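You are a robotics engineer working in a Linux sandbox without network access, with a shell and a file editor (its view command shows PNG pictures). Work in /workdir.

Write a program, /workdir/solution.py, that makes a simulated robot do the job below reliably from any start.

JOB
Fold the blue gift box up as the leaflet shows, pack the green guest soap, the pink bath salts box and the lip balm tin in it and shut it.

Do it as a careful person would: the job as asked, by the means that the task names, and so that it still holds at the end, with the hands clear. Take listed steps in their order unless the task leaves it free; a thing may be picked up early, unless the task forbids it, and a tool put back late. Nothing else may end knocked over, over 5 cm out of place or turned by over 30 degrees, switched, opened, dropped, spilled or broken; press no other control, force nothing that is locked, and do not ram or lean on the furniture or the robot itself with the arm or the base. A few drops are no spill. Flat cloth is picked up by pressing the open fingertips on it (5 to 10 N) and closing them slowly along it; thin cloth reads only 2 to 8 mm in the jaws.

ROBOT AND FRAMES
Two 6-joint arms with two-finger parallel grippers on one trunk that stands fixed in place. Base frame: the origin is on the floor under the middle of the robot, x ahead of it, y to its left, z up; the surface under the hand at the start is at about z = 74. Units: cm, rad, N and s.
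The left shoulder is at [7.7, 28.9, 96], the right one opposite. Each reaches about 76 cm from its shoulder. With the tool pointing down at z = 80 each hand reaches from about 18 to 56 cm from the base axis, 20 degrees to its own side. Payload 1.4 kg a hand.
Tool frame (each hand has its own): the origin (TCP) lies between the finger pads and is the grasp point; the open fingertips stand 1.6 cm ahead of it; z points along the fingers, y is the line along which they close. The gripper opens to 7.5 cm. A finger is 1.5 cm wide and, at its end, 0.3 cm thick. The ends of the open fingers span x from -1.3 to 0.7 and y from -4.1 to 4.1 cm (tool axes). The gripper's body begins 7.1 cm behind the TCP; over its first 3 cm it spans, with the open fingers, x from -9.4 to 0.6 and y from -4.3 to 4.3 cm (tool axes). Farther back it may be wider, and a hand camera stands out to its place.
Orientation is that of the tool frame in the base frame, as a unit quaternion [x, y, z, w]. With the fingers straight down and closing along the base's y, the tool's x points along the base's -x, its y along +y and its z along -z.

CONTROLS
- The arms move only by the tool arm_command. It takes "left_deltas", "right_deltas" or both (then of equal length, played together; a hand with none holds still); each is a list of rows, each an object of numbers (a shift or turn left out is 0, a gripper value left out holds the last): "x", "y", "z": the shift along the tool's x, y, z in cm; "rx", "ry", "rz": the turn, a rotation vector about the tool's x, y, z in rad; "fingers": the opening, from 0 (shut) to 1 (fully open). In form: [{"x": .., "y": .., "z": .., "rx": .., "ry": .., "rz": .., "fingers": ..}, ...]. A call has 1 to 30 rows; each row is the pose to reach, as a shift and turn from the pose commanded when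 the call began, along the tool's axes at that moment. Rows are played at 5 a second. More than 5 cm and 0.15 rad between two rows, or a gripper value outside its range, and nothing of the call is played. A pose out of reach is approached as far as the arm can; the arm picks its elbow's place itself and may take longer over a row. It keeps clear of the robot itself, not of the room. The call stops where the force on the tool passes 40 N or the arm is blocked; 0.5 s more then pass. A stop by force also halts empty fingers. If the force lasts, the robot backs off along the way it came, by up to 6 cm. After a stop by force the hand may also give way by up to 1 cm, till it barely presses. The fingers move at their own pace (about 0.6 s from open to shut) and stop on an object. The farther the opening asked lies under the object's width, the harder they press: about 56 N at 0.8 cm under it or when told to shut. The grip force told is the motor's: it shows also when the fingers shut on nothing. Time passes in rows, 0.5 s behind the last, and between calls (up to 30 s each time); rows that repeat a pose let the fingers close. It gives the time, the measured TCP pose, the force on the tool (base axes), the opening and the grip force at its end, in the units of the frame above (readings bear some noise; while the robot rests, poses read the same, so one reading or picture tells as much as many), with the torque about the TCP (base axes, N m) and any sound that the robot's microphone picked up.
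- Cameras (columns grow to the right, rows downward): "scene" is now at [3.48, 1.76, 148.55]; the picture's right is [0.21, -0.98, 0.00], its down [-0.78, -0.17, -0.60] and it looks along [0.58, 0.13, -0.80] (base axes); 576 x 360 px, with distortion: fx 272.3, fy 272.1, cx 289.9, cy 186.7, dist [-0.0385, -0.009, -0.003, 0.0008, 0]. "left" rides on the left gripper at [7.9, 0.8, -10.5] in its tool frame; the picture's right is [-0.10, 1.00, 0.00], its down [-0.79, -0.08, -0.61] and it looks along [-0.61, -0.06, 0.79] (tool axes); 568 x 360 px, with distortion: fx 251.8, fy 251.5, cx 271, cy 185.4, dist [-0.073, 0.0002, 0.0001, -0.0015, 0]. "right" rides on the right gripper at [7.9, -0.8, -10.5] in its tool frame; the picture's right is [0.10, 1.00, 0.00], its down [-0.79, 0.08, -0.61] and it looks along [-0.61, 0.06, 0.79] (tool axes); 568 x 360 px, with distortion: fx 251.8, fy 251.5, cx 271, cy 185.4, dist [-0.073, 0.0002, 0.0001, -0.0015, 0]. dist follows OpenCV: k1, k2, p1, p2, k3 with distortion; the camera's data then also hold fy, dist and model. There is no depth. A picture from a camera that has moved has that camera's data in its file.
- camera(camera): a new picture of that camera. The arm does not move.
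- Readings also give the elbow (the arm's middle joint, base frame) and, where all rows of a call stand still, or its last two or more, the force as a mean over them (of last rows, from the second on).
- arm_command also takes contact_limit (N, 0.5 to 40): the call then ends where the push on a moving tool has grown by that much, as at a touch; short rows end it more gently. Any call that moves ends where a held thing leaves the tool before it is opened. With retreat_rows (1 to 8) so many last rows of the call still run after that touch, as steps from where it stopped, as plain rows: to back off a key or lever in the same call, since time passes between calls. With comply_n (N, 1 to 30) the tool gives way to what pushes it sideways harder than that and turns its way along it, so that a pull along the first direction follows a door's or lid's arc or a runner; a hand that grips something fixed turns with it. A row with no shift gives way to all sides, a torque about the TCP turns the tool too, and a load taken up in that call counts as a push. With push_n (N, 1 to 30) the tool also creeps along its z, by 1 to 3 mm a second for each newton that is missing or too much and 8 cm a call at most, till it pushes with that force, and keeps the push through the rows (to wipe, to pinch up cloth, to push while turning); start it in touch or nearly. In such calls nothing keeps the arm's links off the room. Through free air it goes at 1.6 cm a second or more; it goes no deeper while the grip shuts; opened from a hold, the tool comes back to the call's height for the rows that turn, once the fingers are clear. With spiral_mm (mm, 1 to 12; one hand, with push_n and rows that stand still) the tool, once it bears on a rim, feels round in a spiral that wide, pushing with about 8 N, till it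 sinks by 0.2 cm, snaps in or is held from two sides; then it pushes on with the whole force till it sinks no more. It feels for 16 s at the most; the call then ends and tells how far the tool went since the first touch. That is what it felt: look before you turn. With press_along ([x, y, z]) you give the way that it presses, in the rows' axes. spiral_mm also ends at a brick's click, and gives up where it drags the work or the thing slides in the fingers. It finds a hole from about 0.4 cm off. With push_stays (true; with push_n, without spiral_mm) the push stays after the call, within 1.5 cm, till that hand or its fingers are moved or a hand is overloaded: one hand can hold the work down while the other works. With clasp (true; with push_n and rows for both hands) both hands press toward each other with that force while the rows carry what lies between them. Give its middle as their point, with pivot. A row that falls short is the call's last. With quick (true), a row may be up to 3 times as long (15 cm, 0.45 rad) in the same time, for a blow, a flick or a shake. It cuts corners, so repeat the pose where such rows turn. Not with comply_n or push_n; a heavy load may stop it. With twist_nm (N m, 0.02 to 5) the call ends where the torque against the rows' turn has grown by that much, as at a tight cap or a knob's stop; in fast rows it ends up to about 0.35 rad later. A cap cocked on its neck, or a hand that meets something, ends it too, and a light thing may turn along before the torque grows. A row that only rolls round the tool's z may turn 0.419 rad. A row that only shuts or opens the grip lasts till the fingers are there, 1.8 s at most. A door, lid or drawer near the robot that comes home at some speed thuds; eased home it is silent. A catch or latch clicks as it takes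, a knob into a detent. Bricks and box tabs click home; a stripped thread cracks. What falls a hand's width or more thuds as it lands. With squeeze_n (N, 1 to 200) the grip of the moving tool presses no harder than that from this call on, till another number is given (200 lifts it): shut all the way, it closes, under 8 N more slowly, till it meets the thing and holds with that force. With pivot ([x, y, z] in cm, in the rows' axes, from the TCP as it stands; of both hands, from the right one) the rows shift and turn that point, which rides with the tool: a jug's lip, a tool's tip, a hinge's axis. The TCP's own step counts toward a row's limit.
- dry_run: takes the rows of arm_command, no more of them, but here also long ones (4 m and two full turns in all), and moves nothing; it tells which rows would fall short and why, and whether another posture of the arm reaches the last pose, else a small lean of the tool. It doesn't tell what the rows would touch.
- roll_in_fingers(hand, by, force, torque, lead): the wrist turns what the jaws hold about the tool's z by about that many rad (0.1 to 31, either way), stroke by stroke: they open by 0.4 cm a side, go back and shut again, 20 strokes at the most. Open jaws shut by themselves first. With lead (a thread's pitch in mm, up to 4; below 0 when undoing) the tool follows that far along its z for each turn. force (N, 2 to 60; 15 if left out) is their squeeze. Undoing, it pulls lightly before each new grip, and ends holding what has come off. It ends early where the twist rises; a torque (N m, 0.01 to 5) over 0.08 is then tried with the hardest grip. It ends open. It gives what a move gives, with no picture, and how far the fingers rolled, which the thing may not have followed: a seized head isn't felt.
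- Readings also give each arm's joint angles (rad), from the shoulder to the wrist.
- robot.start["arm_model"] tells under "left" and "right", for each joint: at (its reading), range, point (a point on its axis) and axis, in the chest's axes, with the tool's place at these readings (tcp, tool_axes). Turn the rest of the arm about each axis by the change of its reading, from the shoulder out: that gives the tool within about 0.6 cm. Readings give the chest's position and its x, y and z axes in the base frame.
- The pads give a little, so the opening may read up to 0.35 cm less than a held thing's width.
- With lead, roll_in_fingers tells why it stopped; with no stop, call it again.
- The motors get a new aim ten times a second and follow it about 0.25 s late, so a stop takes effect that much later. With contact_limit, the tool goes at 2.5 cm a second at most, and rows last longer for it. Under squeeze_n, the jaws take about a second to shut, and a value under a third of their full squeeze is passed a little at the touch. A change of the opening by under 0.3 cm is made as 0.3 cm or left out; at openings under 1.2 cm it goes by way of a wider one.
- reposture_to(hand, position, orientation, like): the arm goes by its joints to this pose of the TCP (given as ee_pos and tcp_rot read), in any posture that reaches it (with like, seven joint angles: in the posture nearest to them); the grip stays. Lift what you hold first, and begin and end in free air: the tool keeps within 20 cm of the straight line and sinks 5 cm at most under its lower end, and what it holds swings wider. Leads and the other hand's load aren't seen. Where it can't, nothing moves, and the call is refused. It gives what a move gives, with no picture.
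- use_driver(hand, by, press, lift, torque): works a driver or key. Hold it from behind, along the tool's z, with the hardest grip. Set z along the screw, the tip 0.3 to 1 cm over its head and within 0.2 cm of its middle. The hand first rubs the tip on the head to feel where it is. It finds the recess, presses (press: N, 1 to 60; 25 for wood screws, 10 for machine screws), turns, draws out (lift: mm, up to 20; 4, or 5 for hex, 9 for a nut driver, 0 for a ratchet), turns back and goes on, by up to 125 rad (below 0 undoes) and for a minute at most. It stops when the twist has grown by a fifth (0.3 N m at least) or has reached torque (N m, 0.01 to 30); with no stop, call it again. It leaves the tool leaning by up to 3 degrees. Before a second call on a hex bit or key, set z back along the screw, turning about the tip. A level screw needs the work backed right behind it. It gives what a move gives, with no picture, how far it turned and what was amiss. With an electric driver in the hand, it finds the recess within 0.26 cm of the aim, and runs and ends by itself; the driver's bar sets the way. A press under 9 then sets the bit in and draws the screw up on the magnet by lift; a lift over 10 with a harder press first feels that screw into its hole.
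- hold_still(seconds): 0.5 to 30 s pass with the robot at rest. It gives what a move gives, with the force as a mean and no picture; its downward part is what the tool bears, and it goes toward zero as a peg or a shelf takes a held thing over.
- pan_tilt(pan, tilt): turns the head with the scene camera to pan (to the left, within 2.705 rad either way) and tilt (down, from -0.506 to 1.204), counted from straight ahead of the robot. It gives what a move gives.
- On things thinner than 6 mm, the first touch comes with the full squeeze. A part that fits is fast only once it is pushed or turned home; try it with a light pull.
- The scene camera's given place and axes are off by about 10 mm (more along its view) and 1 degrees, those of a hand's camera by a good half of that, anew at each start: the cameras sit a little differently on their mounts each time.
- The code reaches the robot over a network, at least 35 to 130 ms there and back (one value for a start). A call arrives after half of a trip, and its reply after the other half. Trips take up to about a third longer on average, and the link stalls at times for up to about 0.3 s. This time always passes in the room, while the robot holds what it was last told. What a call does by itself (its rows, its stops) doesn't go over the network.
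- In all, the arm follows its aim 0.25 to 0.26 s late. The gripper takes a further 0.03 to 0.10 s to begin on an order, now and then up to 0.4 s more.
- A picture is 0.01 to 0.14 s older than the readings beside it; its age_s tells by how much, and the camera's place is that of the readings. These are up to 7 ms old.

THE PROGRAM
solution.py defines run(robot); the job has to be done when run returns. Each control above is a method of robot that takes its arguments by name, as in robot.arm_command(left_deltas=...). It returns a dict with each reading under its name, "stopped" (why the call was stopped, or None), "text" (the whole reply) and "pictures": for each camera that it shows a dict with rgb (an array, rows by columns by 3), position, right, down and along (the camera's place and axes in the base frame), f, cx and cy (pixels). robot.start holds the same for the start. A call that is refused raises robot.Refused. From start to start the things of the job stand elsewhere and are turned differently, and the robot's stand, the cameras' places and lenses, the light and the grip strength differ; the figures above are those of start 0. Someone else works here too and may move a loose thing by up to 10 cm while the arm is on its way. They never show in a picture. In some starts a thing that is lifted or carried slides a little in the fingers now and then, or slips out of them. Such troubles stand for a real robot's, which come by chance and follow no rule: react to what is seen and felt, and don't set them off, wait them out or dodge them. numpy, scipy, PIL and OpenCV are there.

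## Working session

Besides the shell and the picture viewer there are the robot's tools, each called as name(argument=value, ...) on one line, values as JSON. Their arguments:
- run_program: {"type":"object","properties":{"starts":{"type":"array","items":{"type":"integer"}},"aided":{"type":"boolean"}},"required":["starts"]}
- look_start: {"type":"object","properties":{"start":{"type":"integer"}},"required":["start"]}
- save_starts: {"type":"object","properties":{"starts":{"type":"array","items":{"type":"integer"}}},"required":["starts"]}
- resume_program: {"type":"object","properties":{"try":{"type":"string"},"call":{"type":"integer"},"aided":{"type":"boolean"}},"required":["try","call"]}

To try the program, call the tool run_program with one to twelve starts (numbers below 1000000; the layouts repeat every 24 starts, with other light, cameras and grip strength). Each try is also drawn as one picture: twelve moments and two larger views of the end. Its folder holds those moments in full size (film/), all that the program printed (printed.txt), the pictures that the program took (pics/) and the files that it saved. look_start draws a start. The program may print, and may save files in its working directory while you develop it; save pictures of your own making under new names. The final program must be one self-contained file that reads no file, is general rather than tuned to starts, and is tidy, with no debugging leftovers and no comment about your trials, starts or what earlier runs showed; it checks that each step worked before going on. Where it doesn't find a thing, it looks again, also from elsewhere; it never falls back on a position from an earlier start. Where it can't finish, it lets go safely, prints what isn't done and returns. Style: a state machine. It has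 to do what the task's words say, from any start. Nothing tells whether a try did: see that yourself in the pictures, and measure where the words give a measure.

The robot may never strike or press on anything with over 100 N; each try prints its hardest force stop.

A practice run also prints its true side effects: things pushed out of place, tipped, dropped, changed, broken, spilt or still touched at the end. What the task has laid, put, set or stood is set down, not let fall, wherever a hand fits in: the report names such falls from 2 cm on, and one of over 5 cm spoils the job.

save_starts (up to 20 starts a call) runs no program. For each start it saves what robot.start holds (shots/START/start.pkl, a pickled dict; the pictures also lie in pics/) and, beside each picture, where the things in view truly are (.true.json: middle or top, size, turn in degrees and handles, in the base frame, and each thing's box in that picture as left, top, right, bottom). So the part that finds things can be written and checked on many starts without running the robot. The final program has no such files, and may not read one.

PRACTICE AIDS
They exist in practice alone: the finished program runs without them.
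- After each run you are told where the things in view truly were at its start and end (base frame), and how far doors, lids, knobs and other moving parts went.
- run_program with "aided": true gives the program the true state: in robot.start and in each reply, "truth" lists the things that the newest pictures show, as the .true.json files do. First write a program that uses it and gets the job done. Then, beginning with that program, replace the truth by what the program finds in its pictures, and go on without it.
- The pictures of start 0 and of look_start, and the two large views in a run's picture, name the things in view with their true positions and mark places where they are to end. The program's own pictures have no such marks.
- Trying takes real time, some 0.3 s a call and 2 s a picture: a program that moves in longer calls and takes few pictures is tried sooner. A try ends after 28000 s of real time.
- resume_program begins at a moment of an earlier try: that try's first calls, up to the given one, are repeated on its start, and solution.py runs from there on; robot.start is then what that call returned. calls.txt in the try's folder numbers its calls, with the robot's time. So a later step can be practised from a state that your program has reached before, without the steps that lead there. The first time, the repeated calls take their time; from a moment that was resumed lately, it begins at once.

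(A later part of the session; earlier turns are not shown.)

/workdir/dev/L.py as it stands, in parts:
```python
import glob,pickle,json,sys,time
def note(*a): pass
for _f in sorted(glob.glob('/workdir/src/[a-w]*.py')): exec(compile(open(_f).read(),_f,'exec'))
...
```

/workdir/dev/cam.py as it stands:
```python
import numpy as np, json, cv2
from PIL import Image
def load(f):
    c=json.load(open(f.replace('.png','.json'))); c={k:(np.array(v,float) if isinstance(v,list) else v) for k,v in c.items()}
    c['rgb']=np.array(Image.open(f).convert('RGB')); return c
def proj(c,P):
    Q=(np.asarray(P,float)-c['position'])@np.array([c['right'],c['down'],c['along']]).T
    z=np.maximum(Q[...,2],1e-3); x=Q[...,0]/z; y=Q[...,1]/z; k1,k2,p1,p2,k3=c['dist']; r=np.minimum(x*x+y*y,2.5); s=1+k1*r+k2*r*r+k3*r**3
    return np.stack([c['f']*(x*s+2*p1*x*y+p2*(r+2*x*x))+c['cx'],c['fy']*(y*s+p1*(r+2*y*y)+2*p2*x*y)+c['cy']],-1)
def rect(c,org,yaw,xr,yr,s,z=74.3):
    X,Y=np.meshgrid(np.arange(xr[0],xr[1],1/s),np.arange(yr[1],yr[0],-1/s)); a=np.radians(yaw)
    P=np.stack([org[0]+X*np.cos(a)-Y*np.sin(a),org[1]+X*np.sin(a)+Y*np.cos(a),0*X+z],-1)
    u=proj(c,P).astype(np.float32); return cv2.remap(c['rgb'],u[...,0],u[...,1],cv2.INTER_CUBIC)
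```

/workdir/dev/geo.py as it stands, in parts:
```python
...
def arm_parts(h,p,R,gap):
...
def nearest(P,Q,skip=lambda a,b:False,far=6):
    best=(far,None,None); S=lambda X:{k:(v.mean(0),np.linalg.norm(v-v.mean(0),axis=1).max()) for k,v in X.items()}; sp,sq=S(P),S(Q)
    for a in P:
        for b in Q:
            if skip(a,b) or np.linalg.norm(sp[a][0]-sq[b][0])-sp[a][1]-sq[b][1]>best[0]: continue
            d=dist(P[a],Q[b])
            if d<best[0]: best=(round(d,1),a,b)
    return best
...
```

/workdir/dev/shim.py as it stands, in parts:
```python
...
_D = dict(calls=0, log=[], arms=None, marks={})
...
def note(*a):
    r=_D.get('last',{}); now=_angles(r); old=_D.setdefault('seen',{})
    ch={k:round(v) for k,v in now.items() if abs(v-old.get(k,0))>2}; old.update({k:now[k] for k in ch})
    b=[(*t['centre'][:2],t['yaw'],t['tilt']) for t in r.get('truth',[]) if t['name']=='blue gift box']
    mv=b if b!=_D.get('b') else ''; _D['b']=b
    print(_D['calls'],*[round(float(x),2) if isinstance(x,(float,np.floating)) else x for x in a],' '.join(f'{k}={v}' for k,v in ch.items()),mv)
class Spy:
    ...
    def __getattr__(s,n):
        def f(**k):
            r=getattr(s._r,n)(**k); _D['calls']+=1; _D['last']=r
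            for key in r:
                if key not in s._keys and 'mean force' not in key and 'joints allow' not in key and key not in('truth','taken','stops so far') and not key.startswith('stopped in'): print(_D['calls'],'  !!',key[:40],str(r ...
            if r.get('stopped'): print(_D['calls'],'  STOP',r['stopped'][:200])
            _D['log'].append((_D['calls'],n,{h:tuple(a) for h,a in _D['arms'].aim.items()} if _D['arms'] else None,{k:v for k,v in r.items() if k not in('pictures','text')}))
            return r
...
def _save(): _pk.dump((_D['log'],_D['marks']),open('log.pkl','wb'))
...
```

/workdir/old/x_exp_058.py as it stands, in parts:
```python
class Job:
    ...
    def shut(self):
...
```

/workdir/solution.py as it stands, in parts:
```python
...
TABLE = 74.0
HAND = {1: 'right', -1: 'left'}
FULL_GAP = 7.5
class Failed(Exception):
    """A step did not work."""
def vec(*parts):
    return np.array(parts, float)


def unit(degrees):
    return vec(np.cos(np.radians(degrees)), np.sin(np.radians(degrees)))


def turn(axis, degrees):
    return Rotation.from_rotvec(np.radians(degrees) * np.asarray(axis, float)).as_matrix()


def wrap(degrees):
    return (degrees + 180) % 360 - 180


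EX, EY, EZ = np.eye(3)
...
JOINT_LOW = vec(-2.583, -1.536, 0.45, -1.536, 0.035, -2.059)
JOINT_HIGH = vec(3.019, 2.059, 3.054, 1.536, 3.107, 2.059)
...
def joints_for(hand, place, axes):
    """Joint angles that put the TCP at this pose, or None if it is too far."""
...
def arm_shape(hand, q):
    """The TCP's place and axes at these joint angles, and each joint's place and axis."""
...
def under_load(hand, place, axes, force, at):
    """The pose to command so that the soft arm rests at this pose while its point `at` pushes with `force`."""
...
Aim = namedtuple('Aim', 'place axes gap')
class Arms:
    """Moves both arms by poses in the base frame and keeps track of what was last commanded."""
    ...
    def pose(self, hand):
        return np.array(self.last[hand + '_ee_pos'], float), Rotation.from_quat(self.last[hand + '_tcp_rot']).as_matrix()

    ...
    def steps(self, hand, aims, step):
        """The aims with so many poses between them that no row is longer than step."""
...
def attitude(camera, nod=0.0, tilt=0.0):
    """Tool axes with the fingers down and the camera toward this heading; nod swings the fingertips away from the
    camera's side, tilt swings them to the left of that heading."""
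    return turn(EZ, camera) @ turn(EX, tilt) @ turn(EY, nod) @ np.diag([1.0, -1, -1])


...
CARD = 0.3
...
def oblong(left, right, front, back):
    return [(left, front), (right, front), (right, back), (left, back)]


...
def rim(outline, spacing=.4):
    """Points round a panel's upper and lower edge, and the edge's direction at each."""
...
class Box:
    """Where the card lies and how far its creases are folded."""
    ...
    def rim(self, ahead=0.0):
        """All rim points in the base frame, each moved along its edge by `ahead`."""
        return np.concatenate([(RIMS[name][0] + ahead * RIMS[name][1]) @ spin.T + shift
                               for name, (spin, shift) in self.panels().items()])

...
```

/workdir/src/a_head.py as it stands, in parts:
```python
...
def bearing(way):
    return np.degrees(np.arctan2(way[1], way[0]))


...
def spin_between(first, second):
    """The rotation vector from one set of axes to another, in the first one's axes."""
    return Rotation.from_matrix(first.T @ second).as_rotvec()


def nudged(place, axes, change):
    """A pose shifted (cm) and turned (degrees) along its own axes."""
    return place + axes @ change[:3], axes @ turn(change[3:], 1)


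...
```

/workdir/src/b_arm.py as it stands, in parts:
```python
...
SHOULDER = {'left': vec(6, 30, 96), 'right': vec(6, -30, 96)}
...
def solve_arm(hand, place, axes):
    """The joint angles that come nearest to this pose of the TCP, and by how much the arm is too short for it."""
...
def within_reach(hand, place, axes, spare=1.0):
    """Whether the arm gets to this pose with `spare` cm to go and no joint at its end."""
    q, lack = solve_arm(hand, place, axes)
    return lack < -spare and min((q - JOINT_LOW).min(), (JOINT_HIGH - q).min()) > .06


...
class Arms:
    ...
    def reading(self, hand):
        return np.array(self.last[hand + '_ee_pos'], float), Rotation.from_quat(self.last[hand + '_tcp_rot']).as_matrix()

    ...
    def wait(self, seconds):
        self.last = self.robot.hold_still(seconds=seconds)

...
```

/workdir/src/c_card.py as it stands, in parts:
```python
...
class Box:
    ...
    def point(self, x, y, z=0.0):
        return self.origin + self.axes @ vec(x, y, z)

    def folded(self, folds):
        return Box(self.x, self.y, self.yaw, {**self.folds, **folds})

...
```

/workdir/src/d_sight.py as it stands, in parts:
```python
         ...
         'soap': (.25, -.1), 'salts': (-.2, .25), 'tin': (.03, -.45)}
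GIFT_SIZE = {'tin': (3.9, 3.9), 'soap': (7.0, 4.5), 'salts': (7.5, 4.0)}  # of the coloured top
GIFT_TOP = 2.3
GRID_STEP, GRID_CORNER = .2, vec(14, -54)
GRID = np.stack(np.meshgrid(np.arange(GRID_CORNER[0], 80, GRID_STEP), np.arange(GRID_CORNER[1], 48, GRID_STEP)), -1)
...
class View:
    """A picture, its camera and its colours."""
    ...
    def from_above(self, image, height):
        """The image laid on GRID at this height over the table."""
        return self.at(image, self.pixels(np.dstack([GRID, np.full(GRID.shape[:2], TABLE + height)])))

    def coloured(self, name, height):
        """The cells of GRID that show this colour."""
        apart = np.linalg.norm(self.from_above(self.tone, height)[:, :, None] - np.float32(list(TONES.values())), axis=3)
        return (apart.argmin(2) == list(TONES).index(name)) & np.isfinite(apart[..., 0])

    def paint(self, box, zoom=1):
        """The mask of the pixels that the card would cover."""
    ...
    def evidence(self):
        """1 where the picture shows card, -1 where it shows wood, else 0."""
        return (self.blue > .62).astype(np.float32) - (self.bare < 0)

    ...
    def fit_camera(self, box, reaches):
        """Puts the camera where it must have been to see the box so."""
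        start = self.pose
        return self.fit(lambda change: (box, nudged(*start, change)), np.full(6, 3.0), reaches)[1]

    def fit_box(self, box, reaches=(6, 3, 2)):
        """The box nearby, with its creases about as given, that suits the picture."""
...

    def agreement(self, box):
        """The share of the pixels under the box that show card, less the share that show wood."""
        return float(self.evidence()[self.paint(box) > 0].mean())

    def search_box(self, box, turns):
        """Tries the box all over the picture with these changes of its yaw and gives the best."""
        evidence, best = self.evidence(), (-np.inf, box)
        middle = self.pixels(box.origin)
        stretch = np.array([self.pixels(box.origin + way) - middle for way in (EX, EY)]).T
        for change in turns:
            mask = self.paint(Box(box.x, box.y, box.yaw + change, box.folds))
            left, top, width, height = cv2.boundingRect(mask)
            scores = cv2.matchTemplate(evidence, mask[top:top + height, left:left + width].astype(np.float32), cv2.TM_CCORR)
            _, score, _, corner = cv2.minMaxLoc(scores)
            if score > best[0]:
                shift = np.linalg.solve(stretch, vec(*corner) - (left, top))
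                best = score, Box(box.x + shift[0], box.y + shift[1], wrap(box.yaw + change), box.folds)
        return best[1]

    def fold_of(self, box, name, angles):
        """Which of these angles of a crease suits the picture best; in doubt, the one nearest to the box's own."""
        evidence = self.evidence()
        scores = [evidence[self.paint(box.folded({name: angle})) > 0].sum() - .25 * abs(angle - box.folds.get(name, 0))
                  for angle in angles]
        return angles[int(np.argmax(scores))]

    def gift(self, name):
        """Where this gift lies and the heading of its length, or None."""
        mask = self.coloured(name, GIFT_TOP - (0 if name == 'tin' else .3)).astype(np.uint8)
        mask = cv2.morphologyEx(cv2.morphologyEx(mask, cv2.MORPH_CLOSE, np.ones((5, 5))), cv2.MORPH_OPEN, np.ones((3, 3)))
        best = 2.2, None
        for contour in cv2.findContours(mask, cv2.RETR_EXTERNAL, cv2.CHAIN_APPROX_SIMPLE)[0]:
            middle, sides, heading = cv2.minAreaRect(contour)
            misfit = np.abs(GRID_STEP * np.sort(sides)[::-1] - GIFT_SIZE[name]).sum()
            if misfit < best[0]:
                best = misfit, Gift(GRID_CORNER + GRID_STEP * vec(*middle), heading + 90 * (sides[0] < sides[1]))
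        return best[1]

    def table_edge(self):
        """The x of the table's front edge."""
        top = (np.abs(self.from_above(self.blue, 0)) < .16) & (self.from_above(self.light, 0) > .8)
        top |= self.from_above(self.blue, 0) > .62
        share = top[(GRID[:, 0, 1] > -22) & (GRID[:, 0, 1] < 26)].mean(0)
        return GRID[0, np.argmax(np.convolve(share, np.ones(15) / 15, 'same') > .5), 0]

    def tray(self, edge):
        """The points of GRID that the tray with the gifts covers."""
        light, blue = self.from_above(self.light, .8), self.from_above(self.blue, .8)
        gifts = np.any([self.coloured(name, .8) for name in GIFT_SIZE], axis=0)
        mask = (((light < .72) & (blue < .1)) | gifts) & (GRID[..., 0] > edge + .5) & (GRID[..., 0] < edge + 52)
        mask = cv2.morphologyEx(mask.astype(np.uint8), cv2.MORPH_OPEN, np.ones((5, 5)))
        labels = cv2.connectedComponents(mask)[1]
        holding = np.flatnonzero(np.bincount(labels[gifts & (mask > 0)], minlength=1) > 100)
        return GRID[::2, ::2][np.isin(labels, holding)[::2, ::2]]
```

View /tmp/m.png

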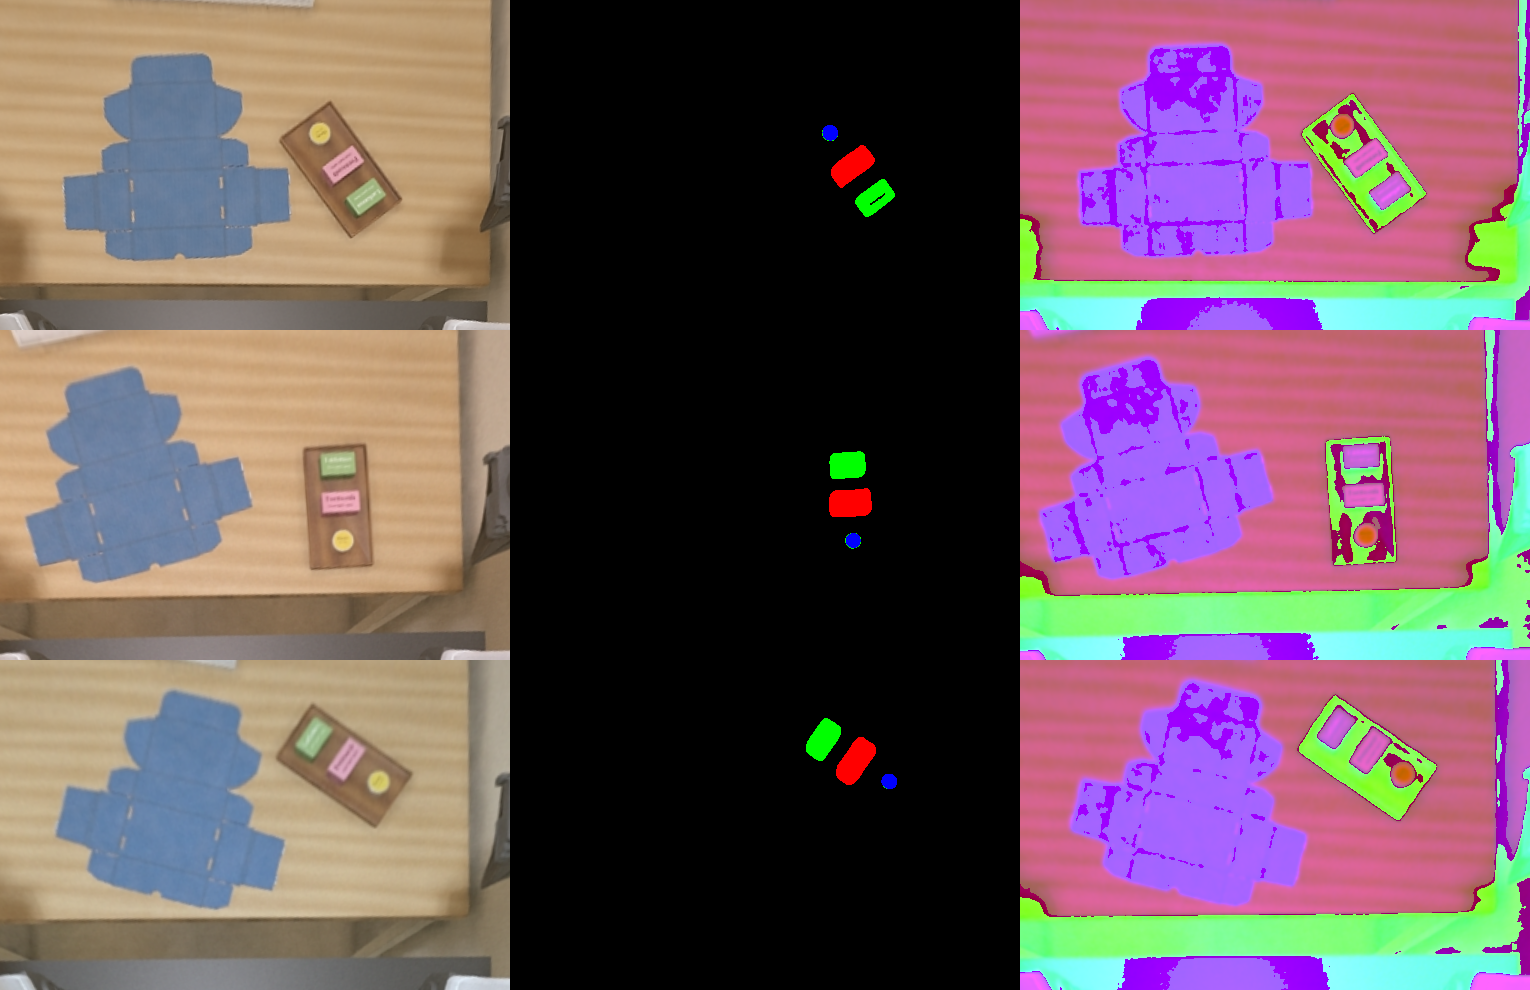

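```bash
cd /workdir; python3 - <<'E'
s=open('src/d_sight.py').read()
s=s.replace("GIFT_SIZE = {'tin': (3.9, 3.9), 'soap': (7.0, 4.5), 'salts': (7.5, 4.0)}  # of the coloured top","GIFT_SIZE = {'tin': (3.4, 3.4), 'soap': (7.2, 5.0), 'salts': (8.2, 5.0)}  # of the coloured patch seen from above")
s=s.replace("GIFT_TOP - (0 if name == 'tin' else .3)","2.3 if name == 'tin' else 1.6").replace("GIFT_TOP = 2.3\n","").replace("best = 2.2, None","best = 3.0, None")
a=s.index("    def agreement"); b=s.index("    def search_box")
s=s[:a]+'''    def clash(self, box):
        """The share of the pixels under the box that show bare wood."""
        return float((self.bare[self.paint(box) > 0] < 0).mean())

    def find_camera(self, box):
        """Puts a hand's camera where it must have been to see the box so; tells whether that is sure."""
        scores = cv2.matchTemplate(np.pad(self.evidence(), 60), self.paint(box).astype(np.float32), cv2.TM_CCORR)
        across, down = np.degrees((vec(*cv2.minMaxLoc(scores)[3]) - 60) / self.focal)
        self.pose = nudged(*self.pose, vec(0, 0, 0, down, -across, 0))
        return self.fit_camera(box, (20, 10, 5, 2)) > 70 and self.clash(box) < .03

'''+s[b:]
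a=s.index("    def tray")
s=s[:a]+'''    def room(self, edge):
        """For each cell of GRID, how far it is from the tray with the gifts and from the things at the back."""
        light, blue = self.from_above(self.light, .8), self.from_above(self.blue, .8)
        gifts = np.any([self.coloured(name, .8) for name in GIFT_SIZE], axis=0)
        back = GRID[..., 0] > edge + 51
        mask = (((light < .8) & (blue < .15)) | gifts) & (GRID[..., 0] > edge + .5) & ~back
        mask = cv2.morphologyEx(mask.astype(np.uint8), cv2.MORPH_CLOSE, np.ones((5, 5)))
        taken = back.astype(np.uint8)
        for contour in cv2.findContours(cv2.morphologyEx(mask, cv2.MORPH_OPEN, np.ones((7, 7))), cv2.RETR_EXTERNAL,
                                        cv2.CHAIN_APPROX_SIMPLE)[0]:
            patch = cv2.drawContours(np.zeros_like(taken), [contour], 0, 1, cv2.FILLED)
            if gifts[patch > 0].sum() > 100:
                taken |= patch
        return GRID_STEP * (cv2.distanceTransform(1 - taken, cv2.DIST_L2, 5) - cv2.distanceTransform(taken, cv2.DIST_L2, 5))


def calibrate(sightings):
    """Finds the joints' zero errors from where the hands' cameras truly were, as told by the flat blank.

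    A sighting is (hand, joint readings, the camera's given pose in the tool frame, its pose in the box's frame).
    Gives each hand's zero errors and camera correction, and where the blank lies."""
    usual = vec(.8, .6, 1.2, 2.5, 1.5, 1.8, .35, .35, 1, .45, .25, .2)

    def unpack(values):
        return {'left': values[:12], 'right': values[12:24]}, Box(*values[24:])

    def misses(values):
        errors, box = unpack(values)
        rows = [own / usual for own in errors.values()]
        for hand, joints, mount, seen in sightings:
            place, axes = arm_shape(hand, joints + np.radians(errors[hand][:6]))[:2]
            place, axes = nudged(place + axes @ mount[0], axes @ mount[1], errors[hand][6:])
            rows += [(place - box.point(*seen[0])) / .12, np.degrees(spin_between(axes, box.axes @ seen[1])) / .24]
        return np.concatenate(rows)

    result = least_squares(misses, np.r_[np.zeros(24), 40, 12, -90], loss='soft_l1', f_scale=1.5, ftol=1e-5)
    note('calibration', np.abs(result.fun[24:]).reshape(-1, 6).max(1).round(1))
    errors, box = unpack(result.x)
    return {hand: np.radians(own[:6]) for hand, own in errors.items()}, {hand: own[6:] for hand, own in errors.items()}, box


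'''
open('src/d_sight.py','w').write(s)
E
cat > src/e_route.py <<'E'
# ---------------------------------------------------------------- where to work

SQUARE = -90.0  # the yaw of a box whose front faces the robot
BLANK_MIDDLE = vec(0, 6, 0)
BLANK_RIM = Box(0, 0, 0).rim()[::4, :2]
FINGER_ROOM = vec((25, -1), (25, 1), (17, 7), (17, 10))


def room_at(room, box, points):
    """The least room at these points of the box's frame."""
    cells = (points @ box.axes[:2, :2].T + (box.x, box.y) - GRID_CORNER) / GRID_STEP
    columns, rows = np.clip(np.round(cells).astype(int), 0, np.array(room.shape[::-1]) - 1).T
    return room[rows, columns].min()


def best_station(room, footprint, nearest, wish):
    """The free place, no nearer than x = nearest, that is handiest for both arms."""
    places = [Box(x, y, SQUARE) for x in np.arange(nearest, nearest + 8) for y in np.arange(7, 26, .5)]
    return min(places, key=lambda box: np.hypot(box.x - wish[0], box.y - wish[1]) + 20 * max(0, 1.2 - room_at(room, box, footprint)))


def blank_at(middle, yaw):
    return Box(*(middle - (turn(EZ, yaw) @ BLANK_MIDDLE)[:2]), yaw)


def next_stroke(room, edge, box, station):
    """The shift of the blank's middle and its turn that come next on a free way to the station, or None if it is there."""
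    here, there = box.point(*BLANK_MIDDLE)[:2], station.point(*BLANK_MIDDLE)[:2]
    spin = wrap(station.yaw - box.yaw)
    if np.hypot(box.x - station.x, box.y - station.y) < 1.1 and abs(spin) < 2.5:
        return None

    def squeeze(start, end, yaw, by):
        count = int(max(np.linalg.norm(end - start), abs(by) / 3)) + 1
        return sum(max(0, min(1.5, spare) - room_at(room, blank_at(start + part * (end - start), yaw + part * by), BLANK_RIM))
                   for part in np.arange(1, count + 1) / count)

    def cost(spot):
        length = np.linalg.norm(spot - here) + np.linalg.norm(there - spot) + .1 * np.linalg.norm(there - spot)
        return length + 5 * (squeeze(here, spot, box.yaw, 0) + squeeze(spot, spot, box.yaw, spin) + squeeze(spot, there, station.yaw, 0))

    spare = room_at(room, station, BLANK_RIM) - .5
    shift = there - here
    if squeeze(here, there, box.yaw, spin) > 1 and abs(spin) > 6:
        shift = min([here] + [vec(x, y) for x in np.arange(edge + 14, 52, 2.5) for y in np.arange(8, 32, 2)], key=cost) - here
        spin *= np.linalg.norm(shift) < 2.5
    part = min(1, 10 / (np.linalg.norm(shift) + 1e-6), 36 / (abs(spin) + 1e-6))
    return part * shift, part * spin


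def press_spot(poses, side, edge):
    """The point of the blank, well inside its rim and over the table in all these poses, for this side's hand."""
    spots = np.concatenate([np.stack(np.meshgrid(np.arange(-x, x + .1), np.arange(near, far + .1)), -1).reshape(-1, 2)
                            for x, near, far in ((20, -3, 3), (12, -9, 9), (6, 9, 26), (11, 17, 20))])
    tracks = np.array([spots @ pose.axes[:2, :2].T + (pose.x, pose.y) for pose in poses])
    middle = poses[len(poses) // 2].point(*BLANK_MIDDLE)[:2]
    apart = np.linalg.norm(tracks[len(poses) // 2] - middle - (-1, -15 * side), axis=1)
    return spots[np.argmin(apart + 100 * (tracks[..., 0].min(0) < edge + 3.5))]


E
cat > src/f_fold.py <<'E'
# ---------------------------------------------------------------- a hand at work


def fingertip(axes, gap, finger):
    """Tool coordinates of the end of a finger's pad; of a nodding hand, its lower corner."""
    return vec(np.clip(-4 * axes[2, 0], -.5, .5), finger * gap / 2, 1.6)


class Worker:
    """One hand at work in the box's frame, mirrored for the left side."""

    def __init__(self, arms, box, hand, side):
        self.arms, self.box, self.hand = arms, box, hand
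        self.mirror = np.diag([side, 1.0, 1.0])
        self.flip = np.diag([1.0, side, 1.0])

    @property
    def gap(self):
        return self.arms.gap(self.hand)

    def aim(self, point, axes, gap=0.0, finger=0, force=(0, 0, 0), tip=None, at=None):
        """The aim that puts a fingertip (finger -1, 1, or 0 for the middle) or the tool's point `tip` on the point,
        pushing with the force there or at `at`."""
        frame, origin = self.box.axes @ self.mirror, self.box.origin
        place = origin + frame @ (vec(*point) - axes @ (fingertip(axes, gap, finger) if tip is None else tip))
        loaded = origin + frame @ vec(*(point if at is None else at))
        return Aim(*under_load(self.hand, place, frame @ axes @ self.flip, frame @ vec(*force), loaded), gap)

    def reaching(self, axes, *points, tip=None, most=22):
        """These axes, nodded so much more that the arm gets to all the points."""
        for extra in range(most + 1):
            nodded = axes @ turn(EY, -extra)
            if all(within_reach(self.hand, *self.aim(point, nodded, tip=tip)[:2]) for point in points):
                break
        if extra: note('  extra nod', self.hand, extra)
        return nodded

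    def go(self, *aims, step=4.0, **options):
        self.arms.move({self.hand: list(aims)}, step, **options)

    def where(self, gap=0.0, finger=0, tip=None):
        """Where that fingertip or point of the tool is now."""
        frame = self.box.axes @ self.mirror
        place, tool = self.arms.pose(self.hand)
        axes = frame.T @ tool @ self.flip
        return frame.T @ (place - self.box.origin) + axes @ (fingertip(axes, gap, finger) if tip is None else tip)

    def rise(self, height):
        """Straight up till the TCP is that far over the table."""
        gap = self.arms.aim[self.hand].gap
        place, axes = self.arms.pose(self.hand)
        self.go(Aim(place + .5 * EZ, axes, gap), Aim(vec(*place[:2], max(place[2] + .5, TABLE + height)), axes, gap))

    def let_go(self, height):
        """Eases off, opens the fingers and rises."""
        place, axes = self.arms.pose(self.hand)
        self.go(Aim(place, axes, self.arms.aim[self.hand].gap))
        self.go(Aim(place, axes, min(FULL_GAP, self.gap + 3)))
        self.rise(height)

    def stand_by(self):
        """Up and out to the worker's side, where the hand hides nothing of the box."""
        self.rise(12)
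        self.go(self.aim((22, 1, 13), attitude(-90, 15, -15)))

    def check_pinch(self, what):
        check(.1 < self.gap < .55, f'the fingers do not hold the {what}')

    def hold_down(self, point, axes, force):
        x, y = point
        axes = self.reaching(axes, (x, y, .3), (x, y, 8))
        self.go(self.aim((x, y, 11), axes))
        self.go(self.aim((x, y, 1.5), axes), step=2.5)
        self.go(self.aim((x, y, .3), axes), self.aim((x, y, .3), axes, force=(0, 0, -force)), step=1.2)
        note('holding', self.hand, self.where())
        check(self.where()[2] < 1.2, 'something is under the hand that holds the card down')

    def lift_edge(self, hinge, length, axes, top, push=5.0):
        """Presses a finger pad against the outer edge of a flat side panel and carries the edge up on its arc."""
        axes = self.reaching(axes, (hinge[0] + length - 5, hinge[1], 4))
        finger = 1 if axes[0, 1] > 0 else -1

        def aim(place, force=(0, 0)):
            return self.aim((hinge[0] + place[0], hinge[1], place[1]), axes, FULL_GAP, finger, (force[0], 0, force[1]))

        def place():
            return self.where(FULL_GAP, finger)[::2] - (hinge[0], 0)

        start = length + 1.4
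        self.go(aim((start, 10)))
        self.go(aim((start, 1.4)), step=3)
        self.go(aim((start, .1), (0, -4)), step=.6)
        floor = place()[1]
        self.go(aim((start, floor), (0, -2)), aim((length, floor), (-push, -2)), step=.6)
        for _ in range(4):
            edge = vec(place()[0], floor)
            self.go(aim(edge, (-2, -5)), aim(edge, (-push, -3)), aim(edge, (-push, -1.5)), step=.6)
            if abs(place()[0] - edge[0]) < .15:
                break
        pivot = place() - (length, 0)
        note('edge', _, floor, pivot)
        check(abs(pivot[0]) < 1.3, "the finger missed the card's edge")
        angle = led = 0
        for _ in range(3):
            arc = np.arange(led, led + top - angle + 8, 3)
            self.go(*(aim(pivot + length * unit(a), -push * unit(.8 * a) + unit(a + 90)) for a in arc), step=.7)
            angle, led = bearing(place() - pivot), arc[-1]
            note('carried', np.linalg.norm(place() - pivot) - length, angle)
            if angle > top - 4:
                break
        self.go(aim(pivot + length * unit(angle)), *(aim(pivot + (length + 1.5) * unit(a)) for a in (angle, 30)), step=1.5)

    def fold_over(self, hinge, outward, length, axes, top, push, radius, back, dwell, last=None):
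        """Slides the shut fingers under a raised edge, pushes the panel round its hinge to `top` and holds it there."""
        out, centre = vec(*outward, 0), vec(*hinge, CARD / 2)

        def aim(angle, loaded):
            c, s = unit(angle)
            along, across = c * out + s * EZ, c * EZ - s * out
            force = np.interp(angle, (0, 30, 125, 160), (0, .7 * push, push, last or push)) * loaded
            return self.aim(centre + np.interp(angle, (8, 50), (length - 1, radius)) * along - .3 * across, axes, force=force * across)

        axes = self.reaching(axes, centre + radius * (unit(top)[0] * out + unit(top)[1] * EZ))
        self.go(self.aim(centre + (length + 1.5) * out + max(4, self.where()[2]) * EZ, axes))
        self.go(self.aim(centre + (length + 1.5) * out + 3 * EZ, axes))
        self.go(*(self.aim(centre + far * out + .3 * EZ, axes) for far in (length + 1.5, length - .8)), step=.8)
        self.go(*(aim(a, True) for a in np.linspace(8, top, (top - 8) // 8 + 1)), step=1)
        self.arms.wait(dwell)
        at = self.where() - centre
        note('swept', bearing((at @ out, at[2])) % 360, np.hypot(at @ out, at[2]))
        self.go(*(aim(a, False) for a in np.linspace(top, back, 7)), step=1.5)


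E
cat > src/g_job.py <<'E'
# ---------------------------------------------------------------- the job

PARKED = {'left': Aim(vec(24, 40, 98), attitude(180), 0), 'right': Aim(vec(24, -34, 98), attitude(180), 0)}
# The hand's attitude (camera heading, nod, tilt) and the camera's distance for the looks that calibrate an arm.
CALIBRATION_LOOKS = ((-125, 5, -28, 30), (-90, 18, -25, 29), (-85, -8, -8, 29), (-55, 22, 8, 31), (-35, -10, -22, 29),
                     (-5, 24, -18, 32), (5, -8, 5, 30), (30, 12, 22, 30))
HAND_CAMERA, HAND_CAMERA_ALONG = vec(7.9, -.8, -10.5), vec(-.61, .06, .79)


def on_lid(lid, tuck, along, x=0.0, off=0.0):
    """The point so far along the tuck flap and off its middle plane, with lid and flap at these angles."""
    return vec(x, 6.05, 6.44) + turn(EX, lid) @ (11.49 * EZ + turn(EX, tuck) @ (along * EZ + off * EY))


class Job:
    def __init__(self, robot):
        self.robot, self.arms = robot, Arms(robot)
        self.box = Box(45, 14, 0)
        self.correction = {camera: np.zeros(6) for camera in ('scene', 'left', 'right')}
        self.edge = self.room = None

    # ------------------------------------------------------------ shared moves and looks

    def pair(self, side):
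        """The hand of this side and its helper."""
        return Worker(self.arms, self.box, HAND[side], side), Worker(self.arms, self.box, HAND[-side], side)

    def worker(self, side):
        return self.pair(side)[0]

    def park(self, *sides):
        for side in sides:
            self.worker(side).rise(14)
        self.arms.move({HAND[side]: [PARKED[HAND[side]]] for side in sides})

    def view(self, camera='scene'):
        return View(self.robot.camera(camera=camera)['pictures'][camera], self.correction[camera])

    def see(self, folds=(), turns=range(-30, 31, 6)):
        """Looks where the box is now, with these creases expected to have changed."""
        view, guess = self.view(), self.box.folded(dict(folds))
        box, hits = view.fit_box(guess)
        if hits < 50 or view.clash(box) > .04:
            box, hits = view.fit_box(view.search_box(view.search_box(guess, turns), range(-4, 5, 2)))
        note('seen', hits, view.clash(box), box)
        check(hits >= 25 and view.clash(box) < .12, 'the box is not in sight')
        vars(self.box).update(vars(box))
        return view

    def see_fold(self, name, expected, least):
        """Checks by sight that a crease stays folded by at least so much."""
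        view = self.see({name: expected})
        self.box.folds[name] = view.fold_of(self.box, name, range(0, expected + 21, 4))
        note('fold', name, self.box.folds[name])
        check(self.box.folds[name] >= least, f'the {name} has not stayed up')

    # ------------------------------------------------------------ getting ready

    def survey(self):
        self.park(LEFT, RIGHT)
        self.robot.pan_tilt(pan=.2, tilt=1.1)
        view = self.see(turns=range(0, 360, 6))
        self.edge = view.table_edge()
        self.room = view.room(self.edge)

    def place_blank(self):
        """Slides the flat blank to where both hands reach all of it."""
        station = best_station(self.room, np.vstack([BLANK_RIM, FINGER_ROOM]), np.clip(self.edge + 9.5, 35, 42), (37, 10))
        note('station', self.edge, station.x, station.y)
        for _ in range(16):
            stroke = next_stroke(self.room, self.edge, self.box, station)
            if stroke is None:
                return
            self.slide_blank(*stroke)
            self.park(LEFT, RIGHT)
            self.see()
        raise Failed('the blank does not slide to its place')

    def slide_blank(self, shift, spin, press=10):
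        """Presses both hands' fingertips on the blank and carries it along; it slips a little under them."""
        middle = self.box.point(*BLANK_MIDDLE)[:2]
        poses = [blank_at(middle + part * shift, self.box.yaw + part * spin) for part in np.linspace(0, 1.2, 7)]
        down, along, up = {}, {}, {}
        for side, hand in HAND.items():
            work = Worker(self.arms, Box(0, 0, 0), hand, RIGHT)
            spot = press_spot(poses, side, self.edge)
            track = np.array([pose.point(*spot, CARD) - TABLE * EZ for pose in poses])
            axes = work.reaching(attitude(bearing(SHOULDER[hand] - track[3]), 12), track[0], track[-1], most=30)
            ways = np.gradient(track, axis=0)
            rubs = .36 * press * ways / np.maximum(np.linalg.norm(ways, axis=1, keepdims=True), .03)
            down[hand] = [work.aim(track[0] + height * EZ, axes) for height in (8, 1.5)]
            along[hand] = [work.aim(track[0], axes), work.aim(track[0], axes, force=-press * EZ)]
            up[hand] = [work.aim(point, axes, force=rub - press * EZ) for point, rub in zip(track, rubs)]
            up[hand] += [up[hand][-1]] * 2 + [work.aim(track[-1] + height * EZ, axes) for height in (0, 2)]
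        note('slide', shift, spin)
        self.arms.move(down)
        self.arms.move(along, 1.2)
        self.arms.move(up, 2.5)
        self.box = poses[-2]

    def calibrate_arms(self):
        """Looks at the flat blank with both hands' cameras, which tells how far off the arms' readings are."""
        self.arms.zero = {hand: np.zeros(6) for hand in HAND.values()}
        sightings = []
        for side, hand in HAND.items():
            work, count = self.worker(side), len(sightings)
            for *lean, distance in CALIBRATION_LOOKS:
                axes = attitude(*lean)
                aim = work.aim(vec(4, 4, 0) - distance * axes @ HAND_CAMERA_ALONG, axes, tip=HAND_CAMERA)
                if not within_reach(hand, *aim[:2]):
                    continue
                work.go(aim)
                view, (place, axes) = self.view(hand), self.arms.reading(hand)
                if view.find_camera(self.box):
                    frame = self.box.axes.T
                    sightings.append((hand, joints_for(hand, place, axes), (axes.T @ (view.given[0] - place), axes.T @ view.given[1]),
                                      (frame @ (view.pose[0] - self.box.origin), frame @ view.pose[1])))
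            self.park(side)
            note('looks', hand, len(sightings) - count)
            check(len(sightings) >= count + 4, f'the {hand} camera did not make out the blank')
        before = self.box
        self.see()
        check(np.hypot(self.box.x - before.x, self.box.y - before.y) < .5, 'the blank was moved')
        self.arms.zero, corrections, self.box = calibrate(sightings)
        view = self.view()
        check(view.fit_camera(self.box, (12, 6, 3, 2)) > 200, 'the head camera does not agree with the hands')
        place, axes = view.given
        self.correction.update(corrections, scene=np.r_[axes.T @ (view.pose[0] - place), np.degrees(spin_between(axes, view.pose[1]))])
        self.edge = view.table_edge()
        self.room = view.room(self.edge)
        note('calibrated', self.box, *(np.degrees(z).round(1) for z in self.arms.zero.values()))

    # ------------------------------------------------------------ forming the tray of the box

    def hold_floor(self, side):
        """Holds the floor down for work on this side, and looks where the card then lies."""
        self.pair(side)[1].hold_down((-5, 2), attitude(-90, 5, 25), 23)
        self.see()

    def back_ear(self, side):
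        work, name = self.worker(side), HAND[side] + ' back ear'
        self.hold_floor(side)
        if self.box.folds.get(name, 0) < 12:
            work.lift_edge((9.5, 8.4), 5.5, attitude(-90, 20, -15), 40)
        work.fold_over((9.5, 8.4), (1, 0), 5.5, attitude(-90, 20, -20), 157, 2.2, 4, back=70, dwell=10)
        work.stand_by()
        self.see_fold(name, 90, 68)

    def tip_floor(self):
        """Creases the front wall by holding it down and tipping the rest up by an ear, so that its edge comes off the table."""
        work, helper = self.pair(LEFT)
        helper.rise(6)
        helper.hold_down((-2, -8), attitude(180, 20, -10), 25)
        self.see()
        hinge, grip = vec(0, -5.9, .15), vec(9.7, 8.5, 3.4)
        axes = work.reaching(attitude(-90, 25), grip, tip=TCP)

        def aim(angle, gap=0.0, up=0.0):
            spin = turn(EX, angle)
            return work.aim(hinge + spin @ (grip - hinge) + up * EZ, spin @ axes, gap, tip=TCP,
                            force=spin @ EZ * np.clip(angle / 10 - 1, 0, 3))

        work.go(aim(0, 4.5, 6))
        work.go(aim(0, 4.5), step=2)
        work.go(aim(0), aim(0))
        note('pinched', work.gap)
        work.check_pinch('back ear')
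        work.go(*map(aim, range(5, 46, 5)), step=1.5)
        note('tipped')
        work.go(*map(aim, range(40, 19, -5)), step=1.5)
        helper.rise(9)
        work.go(*map(aim, range(15, -1, -5)), step=1.5)
        work.go(aim(0, 4), step=1.5)
        work.stand_by()
        self.pair(LEFT)[1].hold_down((-4, 3), attitude(-90, 0, 35), 25)
        self.see_fold('front', 16, 8)

    def front_wall(self):
        work = self.worker(LEFT)
        work.fold_over((4, -5.9), (0, -1), 6.25, attitude(0, 20, 15), 155, 4.5, 4.5, back=70, dwell=20, last=9)
        work.stand_by()
        self.see_fold('front', 92, 60)

    def front_ear(self, side):
        work, lean = self.worker(side), turn(EX, 7)

        def aim(angle, gap=0.0, up=0.0, twist=None):
            axes = lean @ attitude(180 + (angle if twist is None else twist), 15)
            return work.aim(vec(9.5, -5.9, .15) + lean @ turn(EZ, angle) @ vec(3.6, 0, 4.4) + up * EZ, axes, gap, tip=TCP)

        work.go(aim(5, 5.5, 6, 32))
        work.go(aim(5, 5.5, 0, 32), step=2)
        work.go(aim(12, 2, 0, 32), aim(32), aim(32), step=1)
        note('ear pinched', work.gap)
        work.check_pinch('front ear')
        work.go(*map(aim, range(40, 146, 10)), step=1.5)
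        self.arms.wait(10)
        note('ear held', work.gap)
        work.check_pinch('front ear')
        work.go(*map(aim, range(135, 84, -10)), step=1.5)
        lean = turn(EX, -1)
        work.go(aim(85), step=1)
        work.go(aim(85, 3), aim(85, 3, 6), step=2)
        work.stand_by()
        self.see({HAND[side] + ' front ear': 86})

    def inner_wall(self, side):
        work, name = self.worker(side), HAND[side] + ' inner wall'
        if self.box.folds.get(name, 0) < 12:
            work.lift_edge((16.5, 0), 6.4, attitude(-90, 10, -15), 58)
        work.fold_over((16.5, 0), (1, 0), 6.4, attitude(-90, 10, -20), 170, 3, 4.2, back=80, dwell=15)
        work.stand_by()
        self.box.folds[HAND[side] + ' wall top'] = 40
        self.see_fold(name, 55, 25)

    def change_hands(self):
        self.worker(RIGHT).stand_by()

    def back_wall(self):
        """Raises the back wall by its left ear, in strokes, and keeps hold of it."""
        work, helper = self.pair(LEFT)
        work.stand_by()
        helper.hold_down((-4, -2), attitude(-90, 15, 12), 20)
        self.see()
        hinge, grip = vec(0, 5.9, .15), vec(9.6, 4.0, 3.1)

        def aim(angle, lag, gap=0.0, up=0.0, down=0.0):
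            return work.aim(hinge + turn(EX, angle) @ grip + up * EZ, attitude(-90, angle - lag), gap, tip=TCP,
                            force=-down * EZ, at=(5, 2, 0))

        work.go(aim(0, 4, 4.5, 7))
        for start, lag, top in ((0, 4, 58), (26, 32, 85), (41, 45, 100)):
            work.go(aim(start, lag, 4, 3.5))
            work.go(aim(start, lag, 4), step=2)
            work.go(aim(start, lag), aim(start, lag))
            note('pinched', work.gap)
            work.check_pinch('back ear')
            work.go(*(aim(a, lag) for a in np.linspace(start, top, 12)), step=1.5)
            note('raised')
            work.check_pinch('back ear')
            if top < 90:
                self.arms.wait(10)
                work.go(*(aim(a, lag) for a in np.linspace(top, .5 * top, 6)), step=1.5)
                work.go(aim(.5 * top, lag, 4))
        along = self.box.axes.T @ self.arms.pose('left')[1][:, 2]
        top = np.degrees(np.arctan2(along[1], -along[2])) + lag - 6
        work.go(aim(top, lag), step=1)
        work.go(aim(top, lag, down=18), step=1)
        self.worker(RIGHT).stand_by()
        self.see({'back': 90, 'lid': 0, 'tuck': 0})

    def side_wall(self, side):
        """Raises the outer wall round the ears and tucks the inner wall down till its tabs click into the floor."""
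        work = self.worker(side)
        hinge, grip = vec(9.83, -.7, .15), vec(5.9, 0, 4.6)

        def hook(angle, gap=0.0, up=0.0):
            spin = turn(EY, -angle)
            return work.aim(hinge + spin @ grip + up * EZ, attitude(-90, 22, 6 + .35 * angle), gap, tip=TCP,
                            force=spin @ EZ * min(angle / 5, 2))

        work.go(hook(0, 5, 8))
        work.go(hook(0, 5), step=2)
        work.go(hook(0), hook(0))
        note('hook pinched', work.gap)
        work.check_pinch('inner wall')
        work.go(*map(hook, range(5, 46, 5)), step=1.2)
        note('outer up')
        work.go(*map(hook, range(40, 19, -5)), step=1.2)
        work.go(hook(20, 5), hook(20, 5, 6))
        work.fold_over((9.83, -.5), (1, 0), 6.5, attitude(-90, 22, -35), 95, 4, 4.8, back=40, dwell=5)
        note('creased')
        finger = 1 if attitude(-90)[0, 1] > 0 else -1

        def aim(x, z, tilt, gap, force=(0, 0)):
            return work.aim((9.83 + x, -.5, z), attitude(-90, 22, -tilt), gap, finger, (force[0], 0, force[1]))

        def carry(angle, off=0.0, back=0.0, push=0.0, gap=5.5):
            tilt = np.interp(angle, (55, 90), (50, 38))
            tip = 4.4 * unit(angle) + (.15 + off) * unit(angle - 90) + (0, .15) + back * unit(90 - tilt)
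            return aim(*tip, tilt, gap, push * unit(angle + 90))

        work.go(carry(42, 1.3, 5, gap=0), carry(42, 1.3, 5))
        work.go(carry(42, 1.3), step=1.2)
        work.go(*(carry(a, push=np.interp(a, (45, 90), (2, 5))) for a in range(50, 91, 5)), step=.7)
        note('wall', work.where(5.5, finger))
        for tilt, gap, z, down in ((23, 5.5, 4.3, 2), (12, 4.9, 3.7, 4), (0, 4, 2.8, 5), (0, 3, 1.1, 4)):
            work.go(aim(.15, z, tilt, gap, (-3, -down)), step=.7)
            note('press', tilt, work.where(gap, finger), work.gap)
        work.go(aim(.1, 1.1, 0, 0, (0, -2)), aim(.1, 1.1, 0, 0, (0, -2)))
        thickness = work.gap
        note('pinch', thickness, work.where(thickness, finger))
        work.go(aim(1, 1.5, 0, 3))
        work.stand_by()
        check(.6 < thickness < 1.2, f'the {HAND[side]} inner wall is not down')
        self.see({f'{HAND[side]} {part}': 90 for part in ('outer wall', 'wall top', 'inner wall', 'front ear', 'back ear')} | {'front': 90})

    def clamp_side(self):
        """Takes the box by its finished right wall, so that the left hand is free."""
        work = self.worker(RIGHT)
        self.worker(LEFT).let_go(15)
        self.worker(LEFT).stand_by()
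        self.see()
        grip, axes = vec(9.5, 2, 4.4), attitude(-90, 40)
        work.go(work.aim(grip + 8 * EZ, axes, 5, tip=TCP))
        work.go(work.aim(grip, axes, 5, tip=TCP), step=2)
        work.go(work.aim(grip, axes, 0, tip=TCP))
        note('clamped', work.gap)
        check(.6 < work.gap < 1.2, 'the fingers do not hold the right wall')
        work.go(work.aim(grip, axes, 0, tip=TCP, force=-18 * EZ, at=(5, 1, 0)), step=1)
        self.see()

    def place_box(self):
        """Slides the formed box, held by its wall, to where it is packed and shut."""
        footprint = rim(oblong(-12, 13, -7, 11))[0][::2, :2]
        station = best_station(self.room, footprint, np.clip(self.edge + 7.5, 38, 41), (38, 10))
        place, axes = self.arms.pose('right')
        spin = station.axes @ self.box.axes.T
        work = self.worker(RIGHT)
        work.go(Aim(place, axes, 0))
        work.go(Aim(station.origin + spin @ (place - self.box.origin), spin @ axes, 0), step=1)
        work.let_go(15)
        self.box = station.folded(self.box.folds)
        self.park(LEFT, RIGHT)
        self.see()

    STATES = [('survey',), ('place_blank',), ('calibrate_arms',), ('back_ear', LEFT), ('tip_floor',), ('front_wall',), ('front_ear', LEFT),
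              ('inner_wall', LEFT), ('change_hands',), ('back_ear', RIGHT), ('front_ear', RIGHT), ('inner_wall', RIGHT), ('back_wall',),
              ('side_wall', RIGHT), ('clamp_side',), ('side_wall', LEFT), ('place_box',)]


E
python3 - <<'E'
s=open('/workdir/dev/shim.py').read()
s=s.replace("    print(_D['calls'],*[round(float(x),2) if isinstance(x,(float,np.floating)) else x for x in a]","    print(_D['calls'],*[round(float(x),2) if isinstance(x,(float,np.floating)) else _boxerr(x,r) if isinstance(x,Box) else x for x in a]")
s=s.replace("def note(*a):","""def _boxerr(b,r):
    t=[t for t in r.get('truth',[]) if t['name']=='blue gift box']
    if not t: return '(%.1f %.1f %.1f)'%(b.x,b.y,b.yaw)
    return 'err(%.1f %.1f %.1f)'%(b.x-t[0]['centre'][0],b.y-t[0]['centre'][1],wrap(b.yaw-t[0]['yaw']))
def note(*a):""")
s=s.replace("mv=b if b!=_D.get('b') else ''; _D['b']=b","mv='' if not b or np.abs(np.subtract(b[0],_D.get('b',(0,0,0,0)))/(1,1,4,4)).max()<.45 else b[0]; _D['b']=mv or _D.get('b',(0,0,0,0))")
s=s.replace("    print(_D['calls'],*[round","    _out(_D['calls'],*[round").replace("print(_D['calls'],'  !!'","_loud(_D['calls'],'  !!'").replace("print(_D['calls'],'  STOP'","_loud(_D['calls'],'  STOP'")
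s+='''_LINES=[]
def _out(*a):
    _LINES.append(' '.join(map(str,a)))
    if not QUIET: print(*a)
def _loud(*a): _LINES.append(' '.join(map(str,a))); print(*a) if 'heard' not in _LINES[-1] or not QUIET else 0
'''
open('/workdir/dev/shim.py','w').write(s)
E
cat > dev/runner.py <<'E'


def run(robot):
    robot = Spy(robot); job = Job(robot); _D['arms'] = job.arms
    first = 0
    if RESUME:
        first, _D['calls'], aims, state = _pk.loads(_zl.decompress(RESUME))
        A = job.arms; A.aim = {h: Aim(*a) for h, a in aims[0].items()}; A.sent, A.lead, A.zero = aims[1:4]; A.last = {**aims[4], **robot.start}
        vars(job.box).update(state.pop('box')); vars(job).update(state)
    try:
        for i, (name, *args) in list(enumerate(job.STATES))[first:LAST]:
            state = {k: v for k, v in vars(job).items() if k not in ('robot', 'arms', 'box')}; state['box'] = dict(vars(job.box)); A = job.arms
            if state['room'] is not None: state['room'] = np.clip(state['room'], -2, 3).round(1)
            _D['marks'][i] = _zl.compress(_pk.dumps((i, _D['calls'], ({h: tuple(a) for h, a in A.aim.items()}, dict(A.sent), dict(A.lead), dict(A.zero), {k: v for k, v in A.last.items() if k[:4] in ('left', 'righ')}), state)))
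            _out('##', i, name, *args, 'call', _D['calls'])
            getattr(job, name)(*args)
        print('ALL DONE')
    except Failed as e:
        _loud('FAILED', i, name, *args, e); robot.camera(camera='scene')
    finally:
        _save(); open('notes.txt', 'w').write('\n'.join(_LINES) + '\n')
E
cat > b.py <<'E'
#!/usr/bin/env python3
# build: b.py [run[:start] stage_index] [last=N] [q=1]
import sys,glob,pickle,zlib
a=[x for x in sys.argv[1:] if '=' not in x]; kw=dict(x.split('=') for x in sys.argv[1:] if '=' in x)
res=None
if a:
    n,_,st=a[0].partition(':')
    run=sorted(glob.glob(f'/workdir/runs/{int(n):03d}_start{st or "*"}'))[0]; res=pickle.load(open(run+'/log.pkl','rb'))[1][int(a[1])]
    print('resume',run.split('/')[-1],'call',pickle.loads(zlib.decompress(res))[1])
fs=sorted(glob.glob('/workdir/src/*.py'))
s=''.join(open(f).read() for f in fs)+open('/workdir/dev/shim.py').read()+f"import zlib as _zl\nRESUME={res!r}\nLAST={kw.get('last')}\nQUIET={kw.get('q',0)}\n"+open('/workdir/dev/runner.py').read()
open('/workdir/solution.py','w').write(s)
E
cat > dev/reach.py <<'E'
"""reach per stage for stations, with an ideal robot"""
import sys
exec(open('/workdir/dev/L.py').read())
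import geo
def check(*a): pass
extra={}
def note(*a):
    if a[0]=='  extra nod': extra[cur]=extra.get(cur,'')+f'{a[1][0]}+{a[2]}'
class R:
    def __getattr__(s,n): return lambda **k: s.start
def test(x,y,yaw,first=3,last=None,near=False):
    global cur
    r=R(); r.start={'stopped':None}; extra.clear()
    for h,s in(('left',1),('right',-1)): r.start.update({h+'_ee_pos':PARKED[h].place,h+'_tcp_rot':[0,1,0,0],h+'_finger_gap':.5,h+'_wrist_force':[0,0,0]})
    job=Job(r); A=job.arms; out={}; close={}; job.box=Box(x,y,yaw); job.see=job.see_fold=lambda *a,**k:None; job.room=np.full(GRID.shape[:2],9.); job.edge=x-10
    def move(paths,step=4,**o):
        for h,aims in paths.items():
            rows=A.steps(h,aims,4)
            for i,a in enumerate(rows):
                q,lack=solve_arm(h,a.place,a.axes); j=np.minimum(q-JOINT_LOW,JOINT_HIGH-q); j[2]=min(JOINT_HIGH[2]-q[2],-lack/10); m=j.min()
                if m<out.get(cur,(9,))[0]: out[cur]=(m,h[0],j.argmin()+1)
                if near and (i%3==0 or i==len(rows)-1):
                    o='left' if h=='right' else 'right'; d=geo.nearest(geo.arm_parts(h,*a),geo.arm_parts(o,*A.aim[o]),far=2)
                    if d[0]<close.get(cur,(2,))[0]: close[cur]=d
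            A.aim[h]=aims[-1]; r.start[h+'_ee_pos']=aims[-1].place; r.start[h+'_tcp_rot']=Rotation.from_matrix(aims[-1].axes).as_quat()
    A.move=move
    for name,*args in job.STATES[first:last]:
        cur=name+''.join({1:'R',-1:'L'}.get(a,str(a)) for a in args); getattr(job,name)(*args)
    print(x,y,yaw,' '.join(f'{k}:{v[1]}{v[2]}{v[0]:.2f}' for k,v in out.items() if v[0]<0),'|',*(f'{k}:{v}' for k,v in extra.items()),'|',close or '')
if __name__=='__main__':
    for x,y in eval(sys.argv[1]): test(x,y,-90,near=len(sys.argv)>2)
E
python3 dev/reach.py "((35,10),(37,10),(42,10),(42,14),(39,21),(35,17),(38,19))"; python3 dev/reach.py "((37,10),(39,21))" near
```

```text
35 10 -90 back_earR:r3-0.26 | | 
37 10 -90 back_earR:r3-0.27 | | 
42 10 -90 back_earR:r3-0.41 back_wall:l3-0.11 | | 
42 14 -90 back_earR:r3-0.46 inner_wallR:r3-0.18 back_wall:l3-0.05 | | 
39 21 -90 back_earR:r3-0.48 inner_wallR:r3-0.10 side_wallR:r3-0.00 | | 
35 17 -90 back_earR:r3-0.39 inner_wallR:r3-0.06 | | 
38 19 -90 back_earR:r3-0.46 inner_wallR:r3-0.20 side_wallR:r3-0.00 | | 
37 10 -90 back_earR:r3-0.27 | | {'back_earL': (0.0, 'fin-1', 'j6'), 'back_earR': (0.0, 'fin1', 'body')}
39 21 -90 back_earR:r3-0.48 inner_wallR:r3-0.10 side_wallR:r3-0.00 | | {'back_earL': (0.0, 'tip-1', 'j6'), 'back_earR': (1.8, 'tip1', 'body'), 'inner_wallR': (1.2, 'tip1', 'body')}
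```

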